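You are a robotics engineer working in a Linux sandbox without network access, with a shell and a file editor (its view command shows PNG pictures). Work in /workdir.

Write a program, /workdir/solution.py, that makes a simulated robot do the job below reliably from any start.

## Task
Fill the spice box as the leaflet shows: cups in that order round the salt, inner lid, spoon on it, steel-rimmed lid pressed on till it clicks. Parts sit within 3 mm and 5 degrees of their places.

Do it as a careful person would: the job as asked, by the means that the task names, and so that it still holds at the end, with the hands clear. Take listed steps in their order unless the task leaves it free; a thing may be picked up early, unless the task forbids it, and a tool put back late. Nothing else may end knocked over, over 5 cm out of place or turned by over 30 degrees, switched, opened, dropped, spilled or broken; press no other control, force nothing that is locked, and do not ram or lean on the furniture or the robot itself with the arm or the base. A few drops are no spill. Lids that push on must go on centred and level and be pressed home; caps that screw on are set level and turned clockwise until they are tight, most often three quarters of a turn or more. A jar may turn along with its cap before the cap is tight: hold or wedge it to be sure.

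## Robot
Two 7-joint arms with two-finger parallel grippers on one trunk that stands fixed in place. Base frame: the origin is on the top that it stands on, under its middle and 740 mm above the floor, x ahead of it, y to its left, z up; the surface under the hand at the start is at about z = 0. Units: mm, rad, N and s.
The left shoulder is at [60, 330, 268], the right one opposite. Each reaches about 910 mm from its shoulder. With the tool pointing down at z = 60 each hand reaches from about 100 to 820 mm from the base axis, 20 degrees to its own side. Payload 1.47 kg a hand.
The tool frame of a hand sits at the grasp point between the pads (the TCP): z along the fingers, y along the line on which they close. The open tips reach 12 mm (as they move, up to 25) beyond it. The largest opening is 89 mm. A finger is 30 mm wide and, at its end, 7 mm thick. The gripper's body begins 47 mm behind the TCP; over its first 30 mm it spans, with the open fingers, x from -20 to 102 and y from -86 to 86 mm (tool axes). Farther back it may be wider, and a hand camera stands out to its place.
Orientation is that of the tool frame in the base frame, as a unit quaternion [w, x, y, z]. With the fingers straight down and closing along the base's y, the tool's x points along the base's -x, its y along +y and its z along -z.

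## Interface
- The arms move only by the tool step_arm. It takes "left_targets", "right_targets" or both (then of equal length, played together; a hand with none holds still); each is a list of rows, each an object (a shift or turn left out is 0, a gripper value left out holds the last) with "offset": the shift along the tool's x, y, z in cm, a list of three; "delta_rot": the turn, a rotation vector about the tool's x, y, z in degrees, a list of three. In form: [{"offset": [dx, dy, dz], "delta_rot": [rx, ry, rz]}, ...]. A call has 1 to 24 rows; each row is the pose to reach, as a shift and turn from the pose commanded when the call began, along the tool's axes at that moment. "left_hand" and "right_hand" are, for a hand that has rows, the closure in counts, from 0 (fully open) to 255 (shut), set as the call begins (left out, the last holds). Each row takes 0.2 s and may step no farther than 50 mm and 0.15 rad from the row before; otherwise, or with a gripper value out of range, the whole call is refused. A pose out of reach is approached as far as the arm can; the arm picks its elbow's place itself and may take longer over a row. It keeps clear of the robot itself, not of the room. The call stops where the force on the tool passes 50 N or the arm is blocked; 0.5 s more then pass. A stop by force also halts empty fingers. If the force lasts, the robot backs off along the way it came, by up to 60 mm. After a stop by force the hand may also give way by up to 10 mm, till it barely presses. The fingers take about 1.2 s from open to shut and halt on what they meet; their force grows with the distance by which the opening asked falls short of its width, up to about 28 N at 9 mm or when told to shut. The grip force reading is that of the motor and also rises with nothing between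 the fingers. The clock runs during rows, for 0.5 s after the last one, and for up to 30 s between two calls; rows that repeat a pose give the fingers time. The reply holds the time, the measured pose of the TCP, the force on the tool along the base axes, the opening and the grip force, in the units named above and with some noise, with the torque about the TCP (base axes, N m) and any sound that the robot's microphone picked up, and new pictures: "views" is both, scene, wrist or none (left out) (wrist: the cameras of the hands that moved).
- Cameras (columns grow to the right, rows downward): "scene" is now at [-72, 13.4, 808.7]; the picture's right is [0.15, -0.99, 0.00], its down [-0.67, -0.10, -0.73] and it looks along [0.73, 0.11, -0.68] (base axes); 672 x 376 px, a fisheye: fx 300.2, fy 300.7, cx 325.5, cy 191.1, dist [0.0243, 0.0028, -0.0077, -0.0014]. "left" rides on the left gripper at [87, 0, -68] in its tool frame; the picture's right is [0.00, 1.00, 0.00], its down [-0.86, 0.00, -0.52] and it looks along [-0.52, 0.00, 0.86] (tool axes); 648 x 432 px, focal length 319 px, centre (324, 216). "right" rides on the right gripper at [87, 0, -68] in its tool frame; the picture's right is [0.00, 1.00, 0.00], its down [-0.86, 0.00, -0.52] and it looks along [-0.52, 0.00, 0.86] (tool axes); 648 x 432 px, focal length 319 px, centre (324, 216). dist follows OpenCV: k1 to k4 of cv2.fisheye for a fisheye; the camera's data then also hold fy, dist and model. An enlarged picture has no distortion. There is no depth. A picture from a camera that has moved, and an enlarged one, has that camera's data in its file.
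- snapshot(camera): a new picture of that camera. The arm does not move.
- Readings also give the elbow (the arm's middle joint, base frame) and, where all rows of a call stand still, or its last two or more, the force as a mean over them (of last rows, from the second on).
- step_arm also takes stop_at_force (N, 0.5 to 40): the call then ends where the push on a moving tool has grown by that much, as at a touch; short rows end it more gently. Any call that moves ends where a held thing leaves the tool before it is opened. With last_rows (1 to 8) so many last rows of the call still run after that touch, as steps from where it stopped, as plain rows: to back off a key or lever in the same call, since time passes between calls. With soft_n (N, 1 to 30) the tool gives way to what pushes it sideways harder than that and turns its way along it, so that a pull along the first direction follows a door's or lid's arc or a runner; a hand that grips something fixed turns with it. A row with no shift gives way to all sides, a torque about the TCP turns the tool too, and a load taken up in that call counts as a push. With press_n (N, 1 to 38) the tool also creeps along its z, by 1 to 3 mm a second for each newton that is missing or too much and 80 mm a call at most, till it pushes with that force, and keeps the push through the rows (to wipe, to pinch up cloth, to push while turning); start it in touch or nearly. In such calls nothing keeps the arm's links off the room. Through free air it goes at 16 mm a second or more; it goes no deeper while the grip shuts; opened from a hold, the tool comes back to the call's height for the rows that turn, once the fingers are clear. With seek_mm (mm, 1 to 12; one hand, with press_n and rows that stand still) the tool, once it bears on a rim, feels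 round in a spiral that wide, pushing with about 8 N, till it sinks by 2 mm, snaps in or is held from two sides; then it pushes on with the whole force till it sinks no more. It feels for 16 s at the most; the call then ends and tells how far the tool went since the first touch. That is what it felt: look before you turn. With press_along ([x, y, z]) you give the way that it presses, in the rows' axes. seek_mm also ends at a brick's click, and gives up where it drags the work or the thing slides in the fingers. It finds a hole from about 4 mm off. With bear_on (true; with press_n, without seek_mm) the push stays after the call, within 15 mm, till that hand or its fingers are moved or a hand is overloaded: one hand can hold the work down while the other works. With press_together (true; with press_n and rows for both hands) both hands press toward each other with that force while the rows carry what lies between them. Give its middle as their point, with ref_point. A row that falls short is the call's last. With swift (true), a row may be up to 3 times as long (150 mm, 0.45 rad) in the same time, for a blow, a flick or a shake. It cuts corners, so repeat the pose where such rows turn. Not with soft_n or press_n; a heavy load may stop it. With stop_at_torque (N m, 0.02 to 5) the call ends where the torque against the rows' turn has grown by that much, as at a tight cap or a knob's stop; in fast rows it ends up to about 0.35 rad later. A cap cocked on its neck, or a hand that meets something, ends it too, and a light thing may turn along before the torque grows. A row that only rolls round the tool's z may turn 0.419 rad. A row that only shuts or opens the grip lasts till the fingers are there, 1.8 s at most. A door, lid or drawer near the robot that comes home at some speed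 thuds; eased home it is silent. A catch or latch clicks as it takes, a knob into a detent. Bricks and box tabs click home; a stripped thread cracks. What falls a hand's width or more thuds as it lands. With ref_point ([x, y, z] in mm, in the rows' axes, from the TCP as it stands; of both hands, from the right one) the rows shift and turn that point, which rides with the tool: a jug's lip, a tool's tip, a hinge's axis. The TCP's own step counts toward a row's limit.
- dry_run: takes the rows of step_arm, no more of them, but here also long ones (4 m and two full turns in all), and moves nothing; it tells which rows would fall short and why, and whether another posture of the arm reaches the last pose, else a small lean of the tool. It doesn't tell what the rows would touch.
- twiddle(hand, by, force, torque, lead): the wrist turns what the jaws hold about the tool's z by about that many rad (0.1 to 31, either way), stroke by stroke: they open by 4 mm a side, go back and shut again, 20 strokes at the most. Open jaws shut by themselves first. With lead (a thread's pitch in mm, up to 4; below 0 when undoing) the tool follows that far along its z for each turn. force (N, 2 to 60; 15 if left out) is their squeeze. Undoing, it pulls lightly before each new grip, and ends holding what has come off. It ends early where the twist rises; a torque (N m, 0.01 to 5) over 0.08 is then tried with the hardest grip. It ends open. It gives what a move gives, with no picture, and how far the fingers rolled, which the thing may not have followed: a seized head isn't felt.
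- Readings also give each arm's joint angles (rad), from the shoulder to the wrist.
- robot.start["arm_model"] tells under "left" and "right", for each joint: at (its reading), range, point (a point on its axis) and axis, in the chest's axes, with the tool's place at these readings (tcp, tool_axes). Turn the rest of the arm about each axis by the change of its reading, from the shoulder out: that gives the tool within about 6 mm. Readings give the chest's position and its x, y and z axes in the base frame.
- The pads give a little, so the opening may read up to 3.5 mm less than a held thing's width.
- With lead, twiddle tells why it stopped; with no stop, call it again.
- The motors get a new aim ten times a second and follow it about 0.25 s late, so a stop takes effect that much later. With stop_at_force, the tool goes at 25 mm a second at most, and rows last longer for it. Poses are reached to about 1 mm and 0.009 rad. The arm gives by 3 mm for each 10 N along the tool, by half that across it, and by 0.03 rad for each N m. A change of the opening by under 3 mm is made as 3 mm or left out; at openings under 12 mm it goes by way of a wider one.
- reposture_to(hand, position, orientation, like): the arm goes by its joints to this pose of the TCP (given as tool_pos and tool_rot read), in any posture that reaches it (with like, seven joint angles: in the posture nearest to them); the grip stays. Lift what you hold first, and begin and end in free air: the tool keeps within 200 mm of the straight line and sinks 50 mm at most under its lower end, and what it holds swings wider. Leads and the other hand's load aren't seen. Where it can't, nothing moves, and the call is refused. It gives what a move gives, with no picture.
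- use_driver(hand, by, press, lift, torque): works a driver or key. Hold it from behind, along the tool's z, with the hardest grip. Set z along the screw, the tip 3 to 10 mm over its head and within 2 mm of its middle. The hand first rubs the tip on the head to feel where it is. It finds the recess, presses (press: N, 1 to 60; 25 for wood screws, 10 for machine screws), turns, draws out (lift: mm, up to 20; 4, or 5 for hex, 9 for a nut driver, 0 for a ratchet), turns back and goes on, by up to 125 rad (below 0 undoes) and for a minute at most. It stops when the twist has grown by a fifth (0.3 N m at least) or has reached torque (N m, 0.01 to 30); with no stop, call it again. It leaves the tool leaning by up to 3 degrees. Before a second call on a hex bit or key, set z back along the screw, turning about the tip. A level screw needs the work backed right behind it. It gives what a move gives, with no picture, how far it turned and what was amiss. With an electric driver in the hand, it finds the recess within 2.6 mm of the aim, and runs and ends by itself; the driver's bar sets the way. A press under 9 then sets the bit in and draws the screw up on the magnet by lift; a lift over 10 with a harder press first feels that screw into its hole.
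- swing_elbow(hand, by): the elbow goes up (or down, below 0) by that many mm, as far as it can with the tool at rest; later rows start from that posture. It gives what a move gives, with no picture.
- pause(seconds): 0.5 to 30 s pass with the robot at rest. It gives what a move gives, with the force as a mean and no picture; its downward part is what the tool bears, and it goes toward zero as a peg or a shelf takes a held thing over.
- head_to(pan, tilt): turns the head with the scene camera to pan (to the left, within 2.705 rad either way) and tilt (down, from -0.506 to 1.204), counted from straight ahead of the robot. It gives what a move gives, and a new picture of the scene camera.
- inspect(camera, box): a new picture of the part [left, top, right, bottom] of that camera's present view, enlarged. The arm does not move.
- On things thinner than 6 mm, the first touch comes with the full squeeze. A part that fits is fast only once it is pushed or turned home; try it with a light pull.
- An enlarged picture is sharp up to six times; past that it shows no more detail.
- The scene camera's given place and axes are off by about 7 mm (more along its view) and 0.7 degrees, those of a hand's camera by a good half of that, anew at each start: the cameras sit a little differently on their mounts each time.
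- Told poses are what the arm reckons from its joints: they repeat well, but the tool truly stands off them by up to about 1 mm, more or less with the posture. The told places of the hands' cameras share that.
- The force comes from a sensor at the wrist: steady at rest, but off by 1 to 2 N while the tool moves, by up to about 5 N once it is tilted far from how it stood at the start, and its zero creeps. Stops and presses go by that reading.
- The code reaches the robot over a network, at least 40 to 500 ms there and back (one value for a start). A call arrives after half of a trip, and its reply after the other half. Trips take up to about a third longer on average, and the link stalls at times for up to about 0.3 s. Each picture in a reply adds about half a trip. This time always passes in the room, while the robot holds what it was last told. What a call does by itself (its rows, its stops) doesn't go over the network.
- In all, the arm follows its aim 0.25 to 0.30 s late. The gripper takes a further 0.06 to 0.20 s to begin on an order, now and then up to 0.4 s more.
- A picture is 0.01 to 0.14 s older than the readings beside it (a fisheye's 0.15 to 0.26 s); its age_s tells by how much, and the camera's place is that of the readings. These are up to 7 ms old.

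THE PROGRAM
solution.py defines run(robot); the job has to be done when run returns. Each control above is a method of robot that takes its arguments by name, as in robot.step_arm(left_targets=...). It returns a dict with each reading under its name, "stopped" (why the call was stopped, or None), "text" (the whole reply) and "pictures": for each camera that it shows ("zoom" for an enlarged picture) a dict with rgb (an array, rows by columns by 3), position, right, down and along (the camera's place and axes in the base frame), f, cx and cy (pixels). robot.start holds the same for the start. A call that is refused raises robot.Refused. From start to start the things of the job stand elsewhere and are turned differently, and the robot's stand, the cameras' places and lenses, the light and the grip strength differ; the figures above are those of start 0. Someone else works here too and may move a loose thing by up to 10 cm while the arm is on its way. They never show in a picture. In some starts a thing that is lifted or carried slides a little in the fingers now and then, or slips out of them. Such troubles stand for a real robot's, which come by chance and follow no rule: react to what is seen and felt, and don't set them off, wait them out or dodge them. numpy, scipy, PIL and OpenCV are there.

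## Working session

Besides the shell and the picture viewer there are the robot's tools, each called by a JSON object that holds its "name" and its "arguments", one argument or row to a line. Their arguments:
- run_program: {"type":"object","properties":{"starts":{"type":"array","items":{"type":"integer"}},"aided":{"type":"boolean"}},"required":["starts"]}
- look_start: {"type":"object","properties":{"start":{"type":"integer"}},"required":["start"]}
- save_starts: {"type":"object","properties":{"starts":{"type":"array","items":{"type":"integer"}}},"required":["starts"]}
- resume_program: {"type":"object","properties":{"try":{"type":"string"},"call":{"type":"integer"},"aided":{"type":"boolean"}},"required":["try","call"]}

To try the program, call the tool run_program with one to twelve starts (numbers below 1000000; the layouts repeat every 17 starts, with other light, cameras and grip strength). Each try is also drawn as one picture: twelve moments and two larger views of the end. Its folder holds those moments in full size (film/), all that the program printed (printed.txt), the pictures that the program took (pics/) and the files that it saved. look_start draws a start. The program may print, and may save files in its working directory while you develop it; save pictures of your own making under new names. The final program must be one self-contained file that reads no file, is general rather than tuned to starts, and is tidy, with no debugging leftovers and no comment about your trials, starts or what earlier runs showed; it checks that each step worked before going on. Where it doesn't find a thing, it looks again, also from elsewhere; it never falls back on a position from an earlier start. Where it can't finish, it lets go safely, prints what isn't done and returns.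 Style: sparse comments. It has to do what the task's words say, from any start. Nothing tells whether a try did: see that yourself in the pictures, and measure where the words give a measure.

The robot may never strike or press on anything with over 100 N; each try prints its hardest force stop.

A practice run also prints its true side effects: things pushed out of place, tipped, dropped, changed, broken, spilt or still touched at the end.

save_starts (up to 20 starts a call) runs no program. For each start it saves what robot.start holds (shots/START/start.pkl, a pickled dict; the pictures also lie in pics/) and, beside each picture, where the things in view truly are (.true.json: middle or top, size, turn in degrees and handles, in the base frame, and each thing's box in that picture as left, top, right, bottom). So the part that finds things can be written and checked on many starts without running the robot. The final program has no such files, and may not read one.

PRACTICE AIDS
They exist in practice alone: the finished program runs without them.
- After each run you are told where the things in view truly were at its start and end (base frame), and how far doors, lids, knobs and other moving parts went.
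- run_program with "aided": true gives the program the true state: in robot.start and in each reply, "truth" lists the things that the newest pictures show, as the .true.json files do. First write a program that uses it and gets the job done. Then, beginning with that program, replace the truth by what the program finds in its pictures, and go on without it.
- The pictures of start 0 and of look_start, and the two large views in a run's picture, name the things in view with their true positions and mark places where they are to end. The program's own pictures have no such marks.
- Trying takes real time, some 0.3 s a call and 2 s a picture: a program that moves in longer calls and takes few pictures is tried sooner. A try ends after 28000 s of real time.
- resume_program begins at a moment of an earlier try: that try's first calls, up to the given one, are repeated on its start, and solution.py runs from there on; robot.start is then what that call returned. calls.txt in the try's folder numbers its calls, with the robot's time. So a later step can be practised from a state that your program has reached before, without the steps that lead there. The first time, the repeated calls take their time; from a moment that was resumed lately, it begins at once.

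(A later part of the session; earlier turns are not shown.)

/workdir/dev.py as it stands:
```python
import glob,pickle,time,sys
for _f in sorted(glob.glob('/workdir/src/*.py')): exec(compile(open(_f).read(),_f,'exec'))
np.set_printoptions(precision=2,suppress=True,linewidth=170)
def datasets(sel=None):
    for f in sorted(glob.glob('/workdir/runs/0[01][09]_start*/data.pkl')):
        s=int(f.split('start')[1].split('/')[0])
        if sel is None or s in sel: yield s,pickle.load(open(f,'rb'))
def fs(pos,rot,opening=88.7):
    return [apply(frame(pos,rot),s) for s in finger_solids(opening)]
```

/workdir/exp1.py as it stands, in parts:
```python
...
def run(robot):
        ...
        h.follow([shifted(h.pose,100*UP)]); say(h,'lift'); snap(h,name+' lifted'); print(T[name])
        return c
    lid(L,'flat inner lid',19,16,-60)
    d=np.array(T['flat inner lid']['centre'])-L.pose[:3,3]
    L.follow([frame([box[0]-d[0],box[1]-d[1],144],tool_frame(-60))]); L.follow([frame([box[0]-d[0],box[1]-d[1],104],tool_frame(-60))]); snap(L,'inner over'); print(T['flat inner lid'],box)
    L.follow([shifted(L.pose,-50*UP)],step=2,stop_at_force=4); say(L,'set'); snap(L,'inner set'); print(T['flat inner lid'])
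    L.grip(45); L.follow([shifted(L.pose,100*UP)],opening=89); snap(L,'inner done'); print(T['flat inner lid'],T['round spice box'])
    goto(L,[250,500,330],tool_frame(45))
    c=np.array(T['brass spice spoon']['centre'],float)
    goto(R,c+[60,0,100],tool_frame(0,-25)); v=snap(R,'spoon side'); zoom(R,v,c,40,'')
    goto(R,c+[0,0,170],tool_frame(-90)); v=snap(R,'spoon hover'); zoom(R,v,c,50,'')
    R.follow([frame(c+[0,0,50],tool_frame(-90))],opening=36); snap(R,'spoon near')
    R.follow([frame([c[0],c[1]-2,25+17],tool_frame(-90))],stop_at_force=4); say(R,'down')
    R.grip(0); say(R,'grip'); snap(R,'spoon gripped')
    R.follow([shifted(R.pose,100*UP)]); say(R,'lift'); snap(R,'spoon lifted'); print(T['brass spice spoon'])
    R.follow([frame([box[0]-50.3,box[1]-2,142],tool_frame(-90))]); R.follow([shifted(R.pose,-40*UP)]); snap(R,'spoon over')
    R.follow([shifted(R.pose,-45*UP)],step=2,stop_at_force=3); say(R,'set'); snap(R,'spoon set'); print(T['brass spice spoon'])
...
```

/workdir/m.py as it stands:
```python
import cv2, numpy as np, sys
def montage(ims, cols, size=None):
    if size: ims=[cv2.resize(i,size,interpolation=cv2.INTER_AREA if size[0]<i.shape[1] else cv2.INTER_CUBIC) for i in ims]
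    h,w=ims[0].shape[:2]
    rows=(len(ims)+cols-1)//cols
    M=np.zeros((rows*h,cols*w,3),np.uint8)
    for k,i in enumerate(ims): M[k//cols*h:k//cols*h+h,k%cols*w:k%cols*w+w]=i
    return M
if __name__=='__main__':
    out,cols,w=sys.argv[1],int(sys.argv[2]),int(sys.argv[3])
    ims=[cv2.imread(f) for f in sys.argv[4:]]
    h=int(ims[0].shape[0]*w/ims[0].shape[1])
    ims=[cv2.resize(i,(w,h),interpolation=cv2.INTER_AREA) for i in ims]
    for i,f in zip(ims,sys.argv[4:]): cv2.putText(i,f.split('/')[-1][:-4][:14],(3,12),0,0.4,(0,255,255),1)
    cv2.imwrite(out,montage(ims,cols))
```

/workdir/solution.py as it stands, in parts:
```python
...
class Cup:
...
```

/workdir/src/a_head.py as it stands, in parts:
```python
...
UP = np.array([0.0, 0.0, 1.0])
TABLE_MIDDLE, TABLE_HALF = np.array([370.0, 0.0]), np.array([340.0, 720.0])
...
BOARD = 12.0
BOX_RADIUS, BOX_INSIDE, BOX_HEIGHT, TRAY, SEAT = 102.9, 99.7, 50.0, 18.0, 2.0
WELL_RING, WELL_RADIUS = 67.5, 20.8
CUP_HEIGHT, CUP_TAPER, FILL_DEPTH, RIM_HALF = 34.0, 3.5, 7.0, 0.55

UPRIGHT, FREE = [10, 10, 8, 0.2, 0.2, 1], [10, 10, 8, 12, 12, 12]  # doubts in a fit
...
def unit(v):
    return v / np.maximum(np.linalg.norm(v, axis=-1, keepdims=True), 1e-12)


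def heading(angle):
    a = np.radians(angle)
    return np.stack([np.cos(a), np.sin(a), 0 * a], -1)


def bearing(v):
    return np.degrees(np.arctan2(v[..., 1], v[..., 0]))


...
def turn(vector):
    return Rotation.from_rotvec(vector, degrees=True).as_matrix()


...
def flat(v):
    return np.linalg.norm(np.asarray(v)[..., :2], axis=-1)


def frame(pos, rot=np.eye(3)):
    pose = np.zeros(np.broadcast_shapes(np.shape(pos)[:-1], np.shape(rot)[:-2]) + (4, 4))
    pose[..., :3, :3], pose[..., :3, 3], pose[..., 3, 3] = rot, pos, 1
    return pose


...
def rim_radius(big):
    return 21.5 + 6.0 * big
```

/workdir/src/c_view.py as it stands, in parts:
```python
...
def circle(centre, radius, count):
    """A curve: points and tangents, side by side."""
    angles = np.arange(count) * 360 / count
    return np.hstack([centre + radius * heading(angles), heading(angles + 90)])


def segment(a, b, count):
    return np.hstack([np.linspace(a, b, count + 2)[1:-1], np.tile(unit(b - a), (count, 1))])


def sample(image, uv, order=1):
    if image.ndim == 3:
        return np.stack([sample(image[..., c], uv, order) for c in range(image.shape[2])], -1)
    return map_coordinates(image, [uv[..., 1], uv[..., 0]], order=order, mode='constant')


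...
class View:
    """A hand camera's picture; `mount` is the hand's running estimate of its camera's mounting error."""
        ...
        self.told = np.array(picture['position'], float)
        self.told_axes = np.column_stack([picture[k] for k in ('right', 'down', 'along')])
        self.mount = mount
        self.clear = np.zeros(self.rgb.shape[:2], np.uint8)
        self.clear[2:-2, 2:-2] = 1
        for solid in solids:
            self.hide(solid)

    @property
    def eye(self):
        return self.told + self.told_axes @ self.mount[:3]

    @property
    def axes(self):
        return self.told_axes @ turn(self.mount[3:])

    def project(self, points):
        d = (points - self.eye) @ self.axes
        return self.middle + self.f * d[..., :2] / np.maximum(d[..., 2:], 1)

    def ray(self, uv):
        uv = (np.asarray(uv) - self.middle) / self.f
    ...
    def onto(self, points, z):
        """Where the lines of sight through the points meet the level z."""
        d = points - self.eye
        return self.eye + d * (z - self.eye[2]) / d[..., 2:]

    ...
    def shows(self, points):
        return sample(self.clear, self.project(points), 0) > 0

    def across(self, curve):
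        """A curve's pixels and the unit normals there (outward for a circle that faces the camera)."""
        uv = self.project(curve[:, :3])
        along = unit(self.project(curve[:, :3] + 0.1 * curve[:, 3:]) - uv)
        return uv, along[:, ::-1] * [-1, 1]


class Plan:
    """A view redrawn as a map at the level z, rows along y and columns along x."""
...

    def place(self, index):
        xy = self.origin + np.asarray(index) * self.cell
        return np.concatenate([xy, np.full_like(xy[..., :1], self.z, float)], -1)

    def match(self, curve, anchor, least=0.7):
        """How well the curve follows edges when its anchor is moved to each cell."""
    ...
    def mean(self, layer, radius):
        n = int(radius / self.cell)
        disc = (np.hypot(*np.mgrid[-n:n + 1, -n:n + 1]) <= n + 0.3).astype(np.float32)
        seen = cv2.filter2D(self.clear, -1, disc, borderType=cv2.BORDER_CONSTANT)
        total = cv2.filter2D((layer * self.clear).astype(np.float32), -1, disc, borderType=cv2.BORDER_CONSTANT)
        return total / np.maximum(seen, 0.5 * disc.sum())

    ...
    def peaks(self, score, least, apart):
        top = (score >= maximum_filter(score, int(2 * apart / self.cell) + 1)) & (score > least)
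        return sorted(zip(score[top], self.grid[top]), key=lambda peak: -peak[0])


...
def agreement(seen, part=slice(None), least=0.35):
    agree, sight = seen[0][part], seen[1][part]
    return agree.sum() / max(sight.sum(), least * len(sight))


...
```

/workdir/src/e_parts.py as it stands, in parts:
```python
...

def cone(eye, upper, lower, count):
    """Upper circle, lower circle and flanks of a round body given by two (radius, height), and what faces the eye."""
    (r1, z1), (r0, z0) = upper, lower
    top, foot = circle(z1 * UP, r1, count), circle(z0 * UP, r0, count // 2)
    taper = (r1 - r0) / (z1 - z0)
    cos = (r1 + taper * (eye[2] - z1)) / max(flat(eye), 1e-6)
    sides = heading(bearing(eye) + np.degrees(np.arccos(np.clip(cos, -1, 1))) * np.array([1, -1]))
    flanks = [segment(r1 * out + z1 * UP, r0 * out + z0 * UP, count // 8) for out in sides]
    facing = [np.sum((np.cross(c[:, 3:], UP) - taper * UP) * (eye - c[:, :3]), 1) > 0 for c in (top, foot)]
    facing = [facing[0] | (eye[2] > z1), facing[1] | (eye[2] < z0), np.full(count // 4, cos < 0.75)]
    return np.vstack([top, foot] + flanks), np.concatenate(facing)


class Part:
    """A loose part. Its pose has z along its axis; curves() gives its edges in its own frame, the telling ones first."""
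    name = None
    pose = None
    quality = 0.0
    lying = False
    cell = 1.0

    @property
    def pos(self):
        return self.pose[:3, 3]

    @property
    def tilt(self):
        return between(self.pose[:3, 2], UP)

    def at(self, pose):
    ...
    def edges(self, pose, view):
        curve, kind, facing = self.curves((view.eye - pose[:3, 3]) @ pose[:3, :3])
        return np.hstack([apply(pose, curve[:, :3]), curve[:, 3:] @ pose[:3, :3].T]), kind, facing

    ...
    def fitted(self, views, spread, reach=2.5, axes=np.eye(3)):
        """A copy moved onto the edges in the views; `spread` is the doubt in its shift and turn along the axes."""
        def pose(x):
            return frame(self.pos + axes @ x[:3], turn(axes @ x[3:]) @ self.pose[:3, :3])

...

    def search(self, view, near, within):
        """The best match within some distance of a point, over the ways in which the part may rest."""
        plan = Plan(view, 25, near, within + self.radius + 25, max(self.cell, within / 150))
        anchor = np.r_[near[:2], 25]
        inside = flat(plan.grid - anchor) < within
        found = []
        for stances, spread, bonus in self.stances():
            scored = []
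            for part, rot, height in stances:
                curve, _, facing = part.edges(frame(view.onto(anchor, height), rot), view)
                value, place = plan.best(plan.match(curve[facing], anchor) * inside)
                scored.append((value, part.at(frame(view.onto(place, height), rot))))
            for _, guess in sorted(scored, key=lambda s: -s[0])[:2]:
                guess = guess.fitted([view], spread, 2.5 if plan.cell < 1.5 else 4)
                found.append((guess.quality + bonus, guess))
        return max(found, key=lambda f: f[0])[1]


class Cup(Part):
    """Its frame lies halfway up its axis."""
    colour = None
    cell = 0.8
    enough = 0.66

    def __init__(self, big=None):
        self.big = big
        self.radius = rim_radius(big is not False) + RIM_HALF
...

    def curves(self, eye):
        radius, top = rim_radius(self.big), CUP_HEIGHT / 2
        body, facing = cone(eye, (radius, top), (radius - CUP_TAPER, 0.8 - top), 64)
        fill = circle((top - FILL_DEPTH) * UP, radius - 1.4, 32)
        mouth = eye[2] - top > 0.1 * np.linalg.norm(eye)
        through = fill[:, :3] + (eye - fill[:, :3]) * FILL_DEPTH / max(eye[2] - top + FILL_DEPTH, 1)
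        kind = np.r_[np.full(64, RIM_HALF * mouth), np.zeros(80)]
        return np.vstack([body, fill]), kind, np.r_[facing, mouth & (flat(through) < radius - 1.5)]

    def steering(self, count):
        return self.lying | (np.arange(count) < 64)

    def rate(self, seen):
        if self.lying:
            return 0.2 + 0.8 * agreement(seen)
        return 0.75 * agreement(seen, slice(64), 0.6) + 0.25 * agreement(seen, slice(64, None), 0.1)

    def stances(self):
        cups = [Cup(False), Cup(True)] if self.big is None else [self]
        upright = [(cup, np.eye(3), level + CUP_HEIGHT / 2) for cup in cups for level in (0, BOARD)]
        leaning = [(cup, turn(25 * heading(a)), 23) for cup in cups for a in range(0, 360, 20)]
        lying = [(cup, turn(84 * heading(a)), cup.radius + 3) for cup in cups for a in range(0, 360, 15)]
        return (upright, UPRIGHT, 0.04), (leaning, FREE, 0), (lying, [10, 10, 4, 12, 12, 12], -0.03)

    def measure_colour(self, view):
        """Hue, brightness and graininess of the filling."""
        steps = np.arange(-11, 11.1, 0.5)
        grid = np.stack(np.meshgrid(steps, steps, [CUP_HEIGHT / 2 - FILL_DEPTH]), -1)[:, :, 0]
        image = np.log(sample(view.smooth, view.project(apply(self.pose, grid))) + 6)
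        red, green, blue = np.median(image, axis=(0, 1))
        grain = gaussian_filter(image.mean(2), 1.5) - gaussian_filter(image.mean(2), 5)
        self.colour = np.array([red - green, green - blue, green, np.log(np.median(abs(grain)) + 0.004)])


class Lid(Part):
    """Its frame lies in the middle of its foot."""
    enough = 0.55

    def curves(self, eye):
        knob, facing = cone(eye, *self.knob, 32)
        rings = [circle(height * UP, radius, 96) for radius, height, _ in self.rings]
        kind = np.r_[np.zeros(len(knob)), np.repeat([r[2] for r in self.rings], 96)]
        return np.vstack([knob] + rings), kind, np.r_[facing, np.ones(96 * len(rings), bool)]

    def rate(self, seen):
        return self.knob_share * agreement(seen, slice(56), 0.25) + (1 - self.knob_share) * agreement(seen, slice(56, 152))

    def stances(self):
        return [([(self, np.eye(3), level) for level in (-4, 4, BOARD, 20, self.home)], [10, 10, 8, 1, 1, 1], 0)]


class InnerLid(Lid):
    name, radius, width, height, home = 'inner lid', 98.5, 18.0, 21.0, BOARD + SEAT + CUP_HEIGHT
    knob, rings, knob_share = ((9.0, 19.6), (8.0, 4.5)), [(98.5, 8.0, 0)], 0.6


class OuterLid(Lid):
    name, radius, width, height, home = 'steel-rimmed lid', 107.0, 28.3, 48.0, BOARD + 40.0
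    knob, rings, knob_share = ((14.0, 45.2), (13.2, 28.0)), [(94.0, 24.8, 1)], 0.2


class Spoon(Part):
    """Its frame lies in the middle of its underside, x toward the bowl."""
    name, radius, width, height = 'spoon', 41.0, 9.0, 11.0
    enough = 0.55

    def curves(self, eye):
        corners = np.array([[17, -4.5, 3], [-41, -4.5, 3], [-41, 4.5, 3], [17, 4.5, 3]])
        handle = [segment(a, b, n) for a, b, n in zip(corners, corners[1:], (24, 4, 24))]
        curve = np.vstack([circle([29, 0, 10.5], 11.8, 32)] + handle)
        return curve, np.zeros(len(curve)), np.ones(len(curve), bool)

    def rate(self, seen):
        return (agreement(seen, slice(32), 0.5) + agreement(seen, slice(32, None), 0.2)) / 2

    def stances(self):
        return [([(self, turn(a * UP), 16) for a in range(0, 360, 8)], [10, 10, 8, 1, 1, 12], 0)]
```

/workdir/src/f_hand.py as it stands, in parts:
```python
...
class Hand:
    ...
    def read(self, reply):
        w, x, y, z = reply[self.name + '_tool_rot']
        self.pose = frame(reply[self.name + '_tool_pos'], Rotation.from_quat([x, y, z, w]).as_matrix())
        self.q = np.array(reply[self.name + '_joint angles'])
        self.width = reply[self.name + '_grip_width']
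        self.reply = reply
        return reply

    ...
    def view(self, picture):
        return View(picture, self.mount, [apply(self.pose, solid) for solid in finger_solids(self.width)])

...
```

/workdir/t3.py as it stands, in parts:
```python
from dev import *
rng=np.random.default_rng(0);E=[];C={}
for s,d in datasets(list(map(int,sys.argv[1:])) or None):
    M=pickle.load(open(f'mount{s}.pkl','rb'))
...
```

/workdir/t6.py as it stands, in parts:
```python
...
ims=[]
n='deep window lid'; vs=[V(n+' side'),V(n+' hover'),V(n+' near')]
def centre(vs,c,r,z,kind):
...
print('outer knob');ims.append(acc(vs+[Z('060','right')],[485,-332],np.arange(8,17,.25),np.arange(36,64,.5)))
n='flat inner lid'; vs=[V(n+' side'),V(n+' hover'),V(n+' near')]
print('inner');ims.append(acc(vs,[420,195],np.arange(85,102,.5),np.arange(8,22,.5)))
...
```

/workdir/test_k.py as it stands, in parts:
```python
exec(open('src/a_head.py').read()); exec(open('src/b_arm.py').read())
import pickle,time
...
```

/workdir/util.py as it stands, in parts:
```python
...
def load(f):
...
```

View /workdir/v.png

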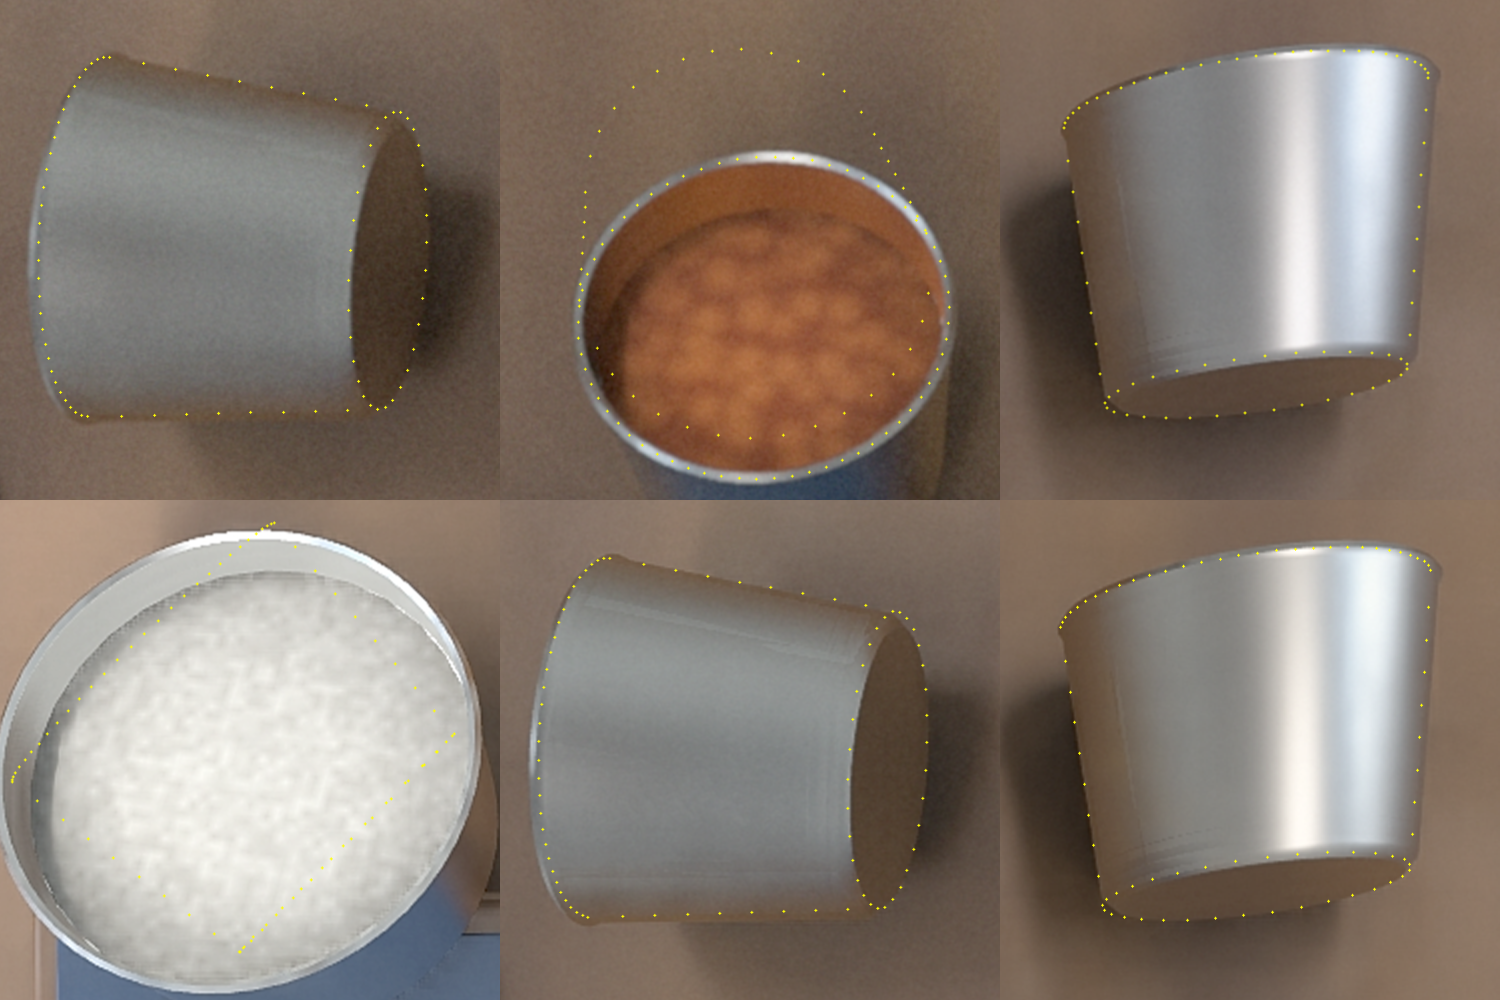

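```bash
cd /workdir && cat > t9.py <<'E'
from dev import *
rs=np.arange(-6,0.1,.25);zs=np.arange(-19,15,.5)
A={};N={}
for s,d in datasets([0,1,3,4,9,11,12,13,15]):
    M=pickle.load(open(f'mount{s}.pkl','rb'))
    for h,n,z in d['cups']:
        T=d['truth'][n];v=View(z,M[h])
        if T['tilt']: continue
        c=Cup('salt' in n).at(frame(np.array(T['centre'],float))).fitted([v],UPRIGHT,4)
        if c.quality<.75: continue
        g=np.sqrt(v.smooth+4); gy,gx=np.gradient(g,axis=(0,1))
        eye=v.eye-c.pos
        if flat(eye)<120: continue
        a=np.zeros((len(zs),len(rs)))
        for i,zz in enumerate(zs):
            for j,r in enumerate(rs):
                cv=circle(c.pos+zz*UP,rim_radius(c.big)+r,60)
                cs=(unit(cv[:,:2]-c.pos[:2])@unit(eye[:2]))
                cv=cv[cs<-.4] if zz>0 else cv[cs>.6]
                uv,nn=v.across(cv)
                dd=np.abs(sample(gx,uv,0)*nn[:,:1]+sample(gy,uv,0)*nn[:,1:]).mean(1)
                a[i,j]=np.tanh(dd/.2).mean()
        A[n]=A.get(n,0)+a;N[n]=N.get(n,0)+1
for n,a in A.items():
    o=n[:6]+f' {N[n]}'
    for m in ((zs>3)&(zs<14),zs<-10):
        b=a*m[:,None]; i,j=np.unravel_index(b.argmax(),b.shape); o+=f' | r {rs[j]} z {zs[i]} {b[i,j]/N[n]:.2f}'
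    print(o)
E
time python3 t9.py
```

```text
chilli 5 | r -1.0 z 8.0 0.85 | r -2.75 z -14.0 0.65
salt c 2 | r -1.25 z 8.5 0.97 | r -2.0 z -11.0 0.61
turmer 7 | r -1.0 z 8.0 0.94 | r -2.75 z -15.0 0.65
cardam 8 | r -1.25 z 8.5 0.74 | r -2.75 z -13.5 0.61
corian 7 | r -1.25 z 8.5 0.87 | r -2.75 z -14.0 0.71
urad d 8 | r -1.25 z 8.5 0.96 | r -2.5 z -13.0 0.66
mustar 6 | r -1.0 z 8.0 0.78 | r -2.5 z -13.5 0.74
cumin  7 | r -1.25 z 8.5 0.59 | r -2.75 z -13.0 0.61
red le 7 | r -1.25 z 8.5 0.90 | r -3.0 z -14.5 0.68
real	0m12.961s
user	0m13.034s
sys	0m0.128s
```

```bash
cd /workdir && python3 - <<'E'
s=open('src/a_head.py').read()
s=s.replace("CUP_HEIGHT, CUP_TAPER, FILL_DEPTH, RIM_HALF = 34.0, 3.5, 7.0, 0.55","CUP_HEIGHT, FILL_DEPTH, RIM_HALF = 34.0, 8.7, 0.55")
open('src/a_head.py','w').write(s)
s=open('src/e_parts.py').read()
def rep(a,b,new):
    global s
    i=s.index(a); j=s.index(b,i) if b else len(s)
    s=s[:i]+new+s[j:]
rep("def cone","class Part",'''def cone(eye, upper, lower, count):
    """Upper circle, lower circle and flanks of a round body given by two (radius, height), and where its wall shows."""
    (r1, z1), (r0, z0) = upper, lower
    circles = np.vstack([circle(z1 * UP, r1, count), circle(z0 * UP, r0, count // 2)])
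    taper = (r1 - r0) / (z1 - z0)
    cos = (r1 + taper * (eye[2] - z1)) / max(flat(eye), 1e-6)
    a, b = heading(bearing(eye) + np.degrees(np.arccos(np.clip(cos, -1, 1))) * np.array([1, -1]))
    flanks = [segment(r0 * a + z0 * UP, r1 * a + z1 * UP, count // 8), segment(r1 * b + z1 * UP, r0 * b + z0 * UP, count // 8)]
    wall = np.sum((np.cross(circles[:, 3:], UP) - taper * UP) * (eye - circles[:, :3]), 1) > 0
    return np.vstack([circles] + flanks), np.r_[wall, np.full(count // 4, cos < 0.75)]


''')
rep("    def search(self","class Cup",'''    def search(self, view, near, within):
        """The best match within some distance of a point, over the ways in which the part may rest."""
        anchor = view.onto(near, 25)
        plan = Plan(view, 25, anchor, within + 1.2 * self.radius + 25, self.cell)
        inside = flat(plan.grid - anchor) < within
        found = []
        for stances, spread in self.stances():
            scored = []
            for part, rot, height in stances:
                curve, _, facing = part.edges(frame(view.onto(anchor, height), rot), view)
                value, place = plan.best(plan.match(curve[facing], anchor) * inside)
                scored.append((value, part.at(frame(view.onto(place, height), rot))))
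            found += [guess.fitted([view], spread) for _, guess in sorted(scored, key=lambda s: -s[0])[:2]]
        return self.choose(found, view)

    def choose(self, found, view):
        return max(found, key=lambda part: part.quality)


''')
rep("    def curves(self, eye):\n        radius, top","    def measure_colour",'''    def curves(self, eye):
        radius, top = rim_radius(self.big), CUP_HEIGHT / 2
        mouth = eye[2] - top > 0.1 * np.linalg.norm(eye)
        ends = ((radius, top), (radius - 2.9, -14.5)) if mouth else ((radius + 0.45, top + 0.7), (radius - 3.4, -16.3))
        body, facing = cone(eye, *ends, 64)
        facing[:64] |= mouth
        facing[64:96] |= eye[2] < -top
        fill = circle((top - FILL_DEPTH) * UP, radius - 1.15, 32)
        through = fill[:, :3] + (eye - fill[:, :3]) * FILL_DEPTH / max(eye[2] - top + FILL_DEPTH, 1)
        kind = np.r_[np.full(64, RIM_HALF * mouth), np.zeros(80)]
        return np.vstack([body, fill]), kind, np.r_[facing, mouth & (flat(through) < radius - 1.5)]

    def steering(self, count):
        return self.lying | (np.arange(count) < 64)

    def rate(self, seen):
        if self.lying:
            return agreement(seen)
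        return 0.7 * agreement(seen, slice(64), 0.6) + 0.3 * agreement(seen, slice(64, None), 0.1)

    def stances(self):
        cups = [Cup(False), Cup(True)] if self.big is None else [self]
        upright = [(cup, np.eye(3), level + CUP_HEIGHT / 2) for cup in cups for level in (0, BOARD)]
        leaning = [(cup, turn(25 * heading(a)), 23) for cup in cups for a in range(0, 360, 20)]
        lying = [(cup, turn(84 * heading(a)), cup.radius + 3) for cup in cups for a in range(0, 360, 15)]
        return (upright, UPRIGHT), (leaning, FREE), (lying, FREE)

    def choose(self, found, view):
        """A rim on its own allows two poses, mirrored about the line of sight; the other edges decide."""
        best = super().choose(found, view)
        if not best.lying:
            half = turn(180 * unit(view.eye - best.rim))
            rot = half @ best.pose[:3, :3]
            found.append(best.at(frame(best.rim - CUP_HEIGHT / 2 * rot[:, 2], rot)).fitted([view], FREE))
        return max(found, key=lambda cup: cup.quality + 0.05 * (cup.tilt < 1.5) - 0.05 * (36 < cup.tilt < 70))

    def spots(self, view):
        """Places with edges that run in all directions, away from pale things."""
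        plan = Plan(view, 25, TABLE_MIDDLE, TABLE_HALF, 2.0)
        gy, gx = np.gradient(cv2.GaussianBlur(np.log(plan.rgb + 12), (0, 0), 0.8), axis=(0, 1))
        c, s, power = (gx * gx - gy * gy).sum(2), (2 * gx * gy).sum(2), (gx * gx + gy * gy).sum(2)
        c, s, power = (plan.mean(layer / (power + 0.004), 28) for layer in (c, s, power))
        score = gaussian_filter(power - np.hypot(c, s), 3) * (plan.mean(plan.pale, 64) < 0.55) * plan.clear
        return [at for _, at in plan.peaks(score, 0.42, 20)]

''')
s=s.replace('''    def curves(self, eye):
        radius, top''','''    @property
    def rim(self):
        return self.pos + CUP_HEIGHT / 2 * self.pose[:3, 2]

    def curves(self, eye):
        radius, top''')
rep("class Lid","class Spoon",'''class Lid(Part):
    """Its frame lies in the middle of its foot."""

    def curves(self, eye):
        knob, facing = cone(eye, *self.knob, 32)
        facing[:32] = ~facing[:32]
        rings = [circle(height * UP, radius, 96) for radius, height, _ in self.rings]
        kind = np.r_[np.ones(len(knob)), np.repeat([r[2] for r in self.rings], 96)]
        return np.vstack([knob] + rings), kind, np.r_[facing, np.ones(96 * len(rings), bool)]

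    def steering(self, count):
        return np.arange(count) < 152

    def rate(self, seen):
        return np.sqrt(agreement(seen, slice(56), 0.15) * agreement(seen, slice(56, 152)))

    def stances(self):
        return [([(self, np.eye(3), level)], [10, 10, 5, 1, 1, 1]) for level in (0, BOARD, 22)]

    def spots(self, view):
        """Places under something small and dark."""
        plan = Plan(view, BOARD + self.height - 5, TABLE_MIDDLE, TABLE_HALF, 2.0)
        light = np.log(plan.rgb.max(2) + 12)
        score = (plan.mean(light, self.width) - plan.mean(light, 0.4 * self.width)) * plan.clear
        return [np.r_[at[:2], BOARD] for _, at in plan.peaks(score * (plan.mean(plan.pale, 64) < 0.6), 0.15, 20)[:8]]


class InnerLid(Lid):
    name, radius, width, height, home = 'inner lid', 98.5, 18.0, 21.0, BOARD + SEAT + CUP_HEIGHT
    knob, rings = ((9.0, 19.6), (8.0, 4.5)), [(98.5, 8.0, 0)]


class OuterLid(Lid):
    name, radius, width, height, home = 'steel-rimmed lid', 107.0, 28.3, 48.0, BOARD + 40.0
    knob, rings = ((14.0, 45.2), (13.2, 28.0)), [(94.0, 24.8, 1), (105.0, 24.5, -1)]


''')
s=s.replace("    name, radius, width, height = 'spoon', 41.0, 9.0, 11.0\n    enough = 0.55\n","    name, radius, width, height = 'spoon', 41.0, 9.0, 11.0\n")
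s=s.replace("    cell = 1.0\n","    cell = 1.0\n    enough = 0.5\n")
s=s.replace('''[10, 10, 8, 1, 1, 12], 0)]
''','''[10, 10, 8, 1, 1, 12])]

    def spots(self, view):
        """Places with something brass-coloured."""
        plan = Plan(view, 25, TABLE_MIDDLE, TABLE_HALF, 2.0)
        red, green, blue = plan.rgb.transpose(2, 0, 1) + 6
        brass = (green > 1.6 * blue) & (red > green) & (red < 1.6 * green)
        return [at for _, at in plan.peaks(gaussian_filter(plan.mean(brass, 40), 5), 0.03, 30)[:4]]
''')
open('src/e_parts.py','w').write(s)
s=open('src/c_view.py').read()
s=s.replace('''    def place(self, index):''','''    @property
    def pale(self):
        return self.rgb.min(2) > 0.78 * self.rgb.max(2)

    def place(self, index):''')
open('src/c_view.py','w').write(s)
E
cat > t7.py <<'E'
from dev import *
for s,d in datasets(list(map(int,sys.argv[1:])) or None):
    M=pickle.load(open(f'mount{s}.pkl','rb'))
    V=[View(p,M[h],fs(*pose)) for h,pose,p in d['survey']]
    o=f'{s} '
    for P,n,z in ((InnerLid(),'flat inner lid',12),(OuterLid(),'deep window lid',12),(Spoon(),'brass spice spoon',20)):
        t=time.time(); T=d['truth'][n]; good=[];bad=[0]
        for v in V:
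            for at in P.spots(v):
                c=P.search(v,at,30 if 'spoon' in n else 12); e=c.pos-np.r_[T['centre'][:2],z]
                if flat(e)<20: good.append((round(c.quality,2),e.round(0).tolist()))
                else: bad.append(round(c.quality,2))
        o+=f"| {n[:5]} {max(good) if good else None} {max(bad)} {time.time()-t:.0f}s ".replace('np.float64','')
    S=[at for v in V for at in Cup().spots(v)]
    miss=[(n[:5],round(min(flat(at-t['centre']) for at in S))) for n,t in d['truth'].items() if 'cup' in n]
    print(o,len(S),[m for m in miss if m[1]>20])
E
python3 t3.py > o1.txt & python3 t7.py; wait; cat o1.txt | cut -c1-100
```

```text
13 | flat  ((0.88), [1.0, -0.0, 1.0]) 0.4 3s | deep  ((1.0), [4.0, -1.0, -3.0]) 0.25 4s | brass ((0.88), [-3.0, -4.0, -10.0]) 0.72 2s  23 []
15 | flat  None 0.57 3s | deep  ((1.0), [4.0, -0.0, -4.0]) 0.31 4s | brass ((0.89), [0.0, -2.0, -9.0]) 0.63 2s  22 []
16 | flat  ((0.87), [-2.0, -0.0, 4.0]) 0.41 3s | deep  None 0.3 4s | brass None 0.77 2s  21 [('musta', 25), ('urad ', 25)]
0 | flat  ((0.84), [-0.0, 1.0, 1.0]) 0.35 3s | deep  None 0.25 4s | brass ((0.84), [1.0, -3.0, -7.0]) 0.75 3s  24 []
1 | flat  ((0.9), [-1.0, 1.0, 2.0]) 0.33 3s | deep  None 0.34 4s | brass ((0.91), [-3.0, -4.0, -10.0]) 0.68 2s  22 []
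11 | flat  ((0.88), [-2.0, -1.0, 3.0]) 0.49 3s | deep  ((1.0), [1.0, -3.0, -5.0]) 0.29 4s | brass ((0.89), [-3.0, -5.0, -10.0]) 0.74 1s  25 []
12 | flat  ((0.83), [-0.0, 1.0, 1.0]) 0.47 3s | deep  ((1.0), [3.0, -2.0, -4.0]) 0.34 4s | brass ((0.91), [-2.0, -4.0, -10.0]) 0.71 2s  26 []
2 | flat  ((0.82), [-1.0, 0.0, 2.0]) 0.45 3s | deep  None 0.25 4s | brass ((0.86), [-1.0, -7.0, -12.0]) 0.73 2s  23 []
3 | flat  ((0.83), [-1.0, 1.0, 4.0]) 0.45 3s | deep  ((1.0), [2.0, 0.0, -4.0]) 0.3 4s | brass ((0.91), [-2.0, -5.0, -10.0]) 0.73 2s  26 []
33 | flat  ((0.88), [-0.0, 1.0, 3.0]) 0.36 3s | deep  None 0.23 4s | brass None 0.7 2s  22 [('musta', 25), ('urad ', 25)]
4 | flat  ((0.8), [0.0, 1.0, 3.0]) 0.43 3s | deep  ((1.0), [4.0, -0.0, -4.0]) 0.25 4s | brass ((0.84), [2.0, -5.0, -11.0]) 0.74 2s  25 [('salt ', 25)]
50 | flat  ((0.76), [-2.0, 1.0, 2.0]) 0.52 3s | deep  None 0.27 4s | brass None 0.64 3s  22 [('musta', 26), ('urad ', 22)]
6 | flat  ((0.88), [1.0, 0.0, 0.0]) 0.41 3s | deep  None 0.34 4s | brass ((0.89), [-3.0, -1.0, -13.0]) 0.79 3s  24 []
7 | flat  ((0.81), [0.0, -1.0, 4.0]) 0.41 3s | deep  ((1.0), [2.0, -5.0, -5.0]) 0.34 4s | brass ((0.91), [-1.0, -4.0, -7.0]) 0.66 2s  25 []
9 | flat  ((0.85), [-1.0, -0.0, 2.0]) 0.35 3s | deep  None 0.36 4s | brass ((0.82), [-1.0, 0.0, 2.0]) 0.73 2s  22 []
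16 mustar [0.58 0.76 2.31] 82 84 174 False 0.79 0.6
16 urad d [-0.21 -0.67 -1.53] 82 83 -85 False 0.84 0.7
1 salt c [-1.09  5.44  6.65] 86 23 135 False 0.48 0.6
11 urad d [-0.05  1.96  5.51] 0 0 39 False 0.9 0.7
33 mustar [-0.49 -0.82  2.13] 83 84 175 False 0.85 0.6
33 urad d [-0.41  1.07 -2.02] 82 83 -86 False 0.89 0.7
4 urad d [5.13 0.78 5.56] 0 0 52 False 0.84 0.7
50 mustar [-0.81 -0.15  2.22] 82 84 174 False 0.84 0.7
50 urad d [-1.92 -0.6  -2.49] 82 83 -85 False 0.82 0.7
7 mustar [ 0.69 -4.24  1.57] 0 0 46 False 0.9 0.7
7 chilli [-1.13 -4.12 -2.18] 0 0 64 False 0.85 0.7
[-0.26  0.    0.44  0.39  0.89] [1.26 1.25 2.31 5.53 0.06] 128
mustard  12 [ 0.07  0.01  3.92 -3.91] [0.03 0.03 0.14 0.04] [-0.01 -0.05  3.77 -3.97] [ 0.11  0.06  
chilli p 15 [ 0.9   0.1   3.96 -4.2 ] [0.03 0.03 0.17 0.06] [ 0.84  0.04  3.67 -4.27] [ 0.97  0.15  
red lent 14 [ 0.62  0.5   4.49 -3.13] [0.03 0.04 0.18 0.02] [ 0.55  0.45  4.22 -3.17] [ 0.68  0.56  
salt cup 14 [ 0.01  0.03  5.27 -4.41] [0.03 0.02 0.16 0.03] [-0.05 -0.02  4.98 -4.47] [ 0.05  0.07  
turmeric 15 [ 0.32  1.13  4.84 -4.24] [0.03 0.04 0.13 0.06] [ 0.26  1.04  4.67 -4.32] [ 0.38  1.19  
cardamom 15 [-0.15  0.61  4.63 -2.99] [0.03 0.02 0.15 0.07] [-0.19  0.58  4.43 -3.11] [-0.09  0.64  
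coriande 15 [ 0.19  0.39  4.59 -2.67] [0.03 0.03 0.17 0.04] [ 0.15  0.34  4.32 -2.73] [ 0.25  0.44  
urad dal 12 [ 0.07  0.17  5.08 -3.1 ] [0.03 0.02 0.16 0.05] [ 0.03  0.14  4.84 -3.18] [ 0.12  0.22  
cumin se 9 [ 0.23  0.27  4.23 -3.14] [0.03 0.02 0.11 0.03] [ 0.19  0.24  4.09 -3.2 ] [ 0.27  0.3   4
```

```bash
cd /workdir && python3 - <<'E'
s=open('src/e_parts.py').read()
def rep(a,b,new):
    global s
    i=s.index(a); j=s.index(b,i) if b else len(s)
    s=s[:i]+new+s[j:]
rep('''        """Places under something small and dark."""''','class InnerLid','''        """Middles of large circles."""
        radius, height, _ = self.rings[-1]
        plan = Plan(view, BOARD + height, TABLE_MIDDLE, TABLE_HALF, 2.0)
        anchor = np.r_[view.eye[:2], plan.z]
        score = plan.match(circle(anchor, radius, 240), anchor, 0.5)
        return [at - height * UP for _, at in plan.peaks(score, 0.12, 40)[:4]]


''')
open('src/e_parts.py','w').write(s)
E
sed -i 's/30 if .spoon. in n else 12/30 if "spoon" in n else 20/' t7.py; python3 t7.py | cut -c1-110; cat > t8.py <<'E'
from dev import *
from m import montage
ims=[]
for s,d in datasets([16,33,50,2,6,9]):
    M=pickle.load(open(f'mount{s}.pkl','rb'))
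    for h,pose,p in d['survey'][2:]:
        v=View(p,M[h],fs(*pose)); c=np.array(d['truth']['brass spice spoon']['centre'],float)
        pl=Plan(v,25,c,70,.5); im=pl.rgb[...,::-1].astype('u1').copy()
        red, green, blue = pl.rgb.transpose(2, 0, 1) + 6
        brass = (green > 1.6 * blue) & (red > green) & (red < 1.6 * green)
        im[brass&((np.indices(brass.shape).sum(0)%4)==0)]=(0,0,255)
        for at in Spoon().spots(v): cv2.circle(im,tuple(int(x) for x in (at[:2]-pl.origin)/.5),4,(0,255,0))
        ims.append(im)
cv2.imwrite('v.png',montage(ims,6,(240,240)))
E
python3 t8.py
```

```text
13 | flat  ((0.91), [2.0, -1.0, -0.0]) 0.46 2s | deep  ((1.0), [4.0, -1.0, -3.0]) 0.29 2s | brass ((0.88), [-3
15 | flat  ((0.89), [2.0, 1.0, -1.0]) 0.57 2s | deep  ((1.0), [4.0, -0.0, -4.0]) 0.25 2s | brass ((0.89), [0.0
16 | flat  ((0.87), [-2.0, -0.0, 4.0]) 0.49 2s | deep  ((1.0), [2.0, 0.0, -4.0]) 0.26 2s | brass None 0.77 2s 
0 | flat  ((0.87), [-1.0, -1.0, 3.0]) 0.47 2s | deep  ((1.0), [2.0, 1.0, -6.0]) 0.27 2s | brass ((0.84), [1.0,
1 | flat  ((0.9), [-1.0, 1.0, 2.0]) 0.43 2s | deep  ((1.0), [1.0, -2.0, -5.0]) 0.24 2s | brass ((0.91), [-3.0,
11 | flat  ((0.86), [-2.0, -1.0, 2.0]) 0.48 2s | deep  ((1.0), [1.0, -3.0, -5.0]) 0.3 2s | brass ((0.89), [-3.
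12 | flat  ((0.85), [2.0, 1.0, 3.0]) 0.43 2s | deep  ((1.0), [3.0, -2.0, -4.0]) 0.25 2s | brass ((0.91), [-2.0
2 | flat  ((0.89), [-2.0, -1.0, 4.0]) 0.42 2s | deep  ((0.99), [2.0, -2.0, -5.0]) 0.3 2s | brass ((0.86), [-1.
3 | flat  ((0.84), [-1.0, 1.0, 4.0]) 0.6 2s | deep  ((1.0), [2.0, -0.0, -3.0]) 0.29 2s | brass ((0.91), [-2.0,
33 | flat  ((0.88), [-0.0, 1.0, 3.0]) 0.47 2s | deep  ((1.0), [3.0, -0.0, -3.0]) 0.27 2s | brass None 0.7 3s  
4 | flat  ((0.79), [1.0, 1.0, 3.0]) 0.36 2s | deep  ((1.0), [6.0, -3.0, -3.0]) 0.27 2s | brass ((0.84), [2.0, 
50 | flat  ((0.84), [-2.0, 1.0, 2.0]) 0.4 2s | deep  ((1.0), [1.0, 1.0, -4.0]) 0.25 2s | brass None 0.64 3s  2
6 | flat  ((0.88), [1.0, 0.0, 0.0]) 0.47 2s | deep  ((1.0), [1.0, -0.0, -4.0]) 0.31 2s | brass ((0.89), [-3.0,
7 | flat  ((0.82), [0.0, -1.0, 4.0]) 0.4 2s | deep  ((1.0), [2.0, -5.0, -5.0]) 0.34 2s | brass ((0.91), [-1.0,
9 | flat  ((0.86), [-1.0, -0.0, 2.0]) 0.35 2s | deep  ((1.0), [1.0, 2.0, -4.0]) 0.25 2s | brass ((0.82), [-1.0
```

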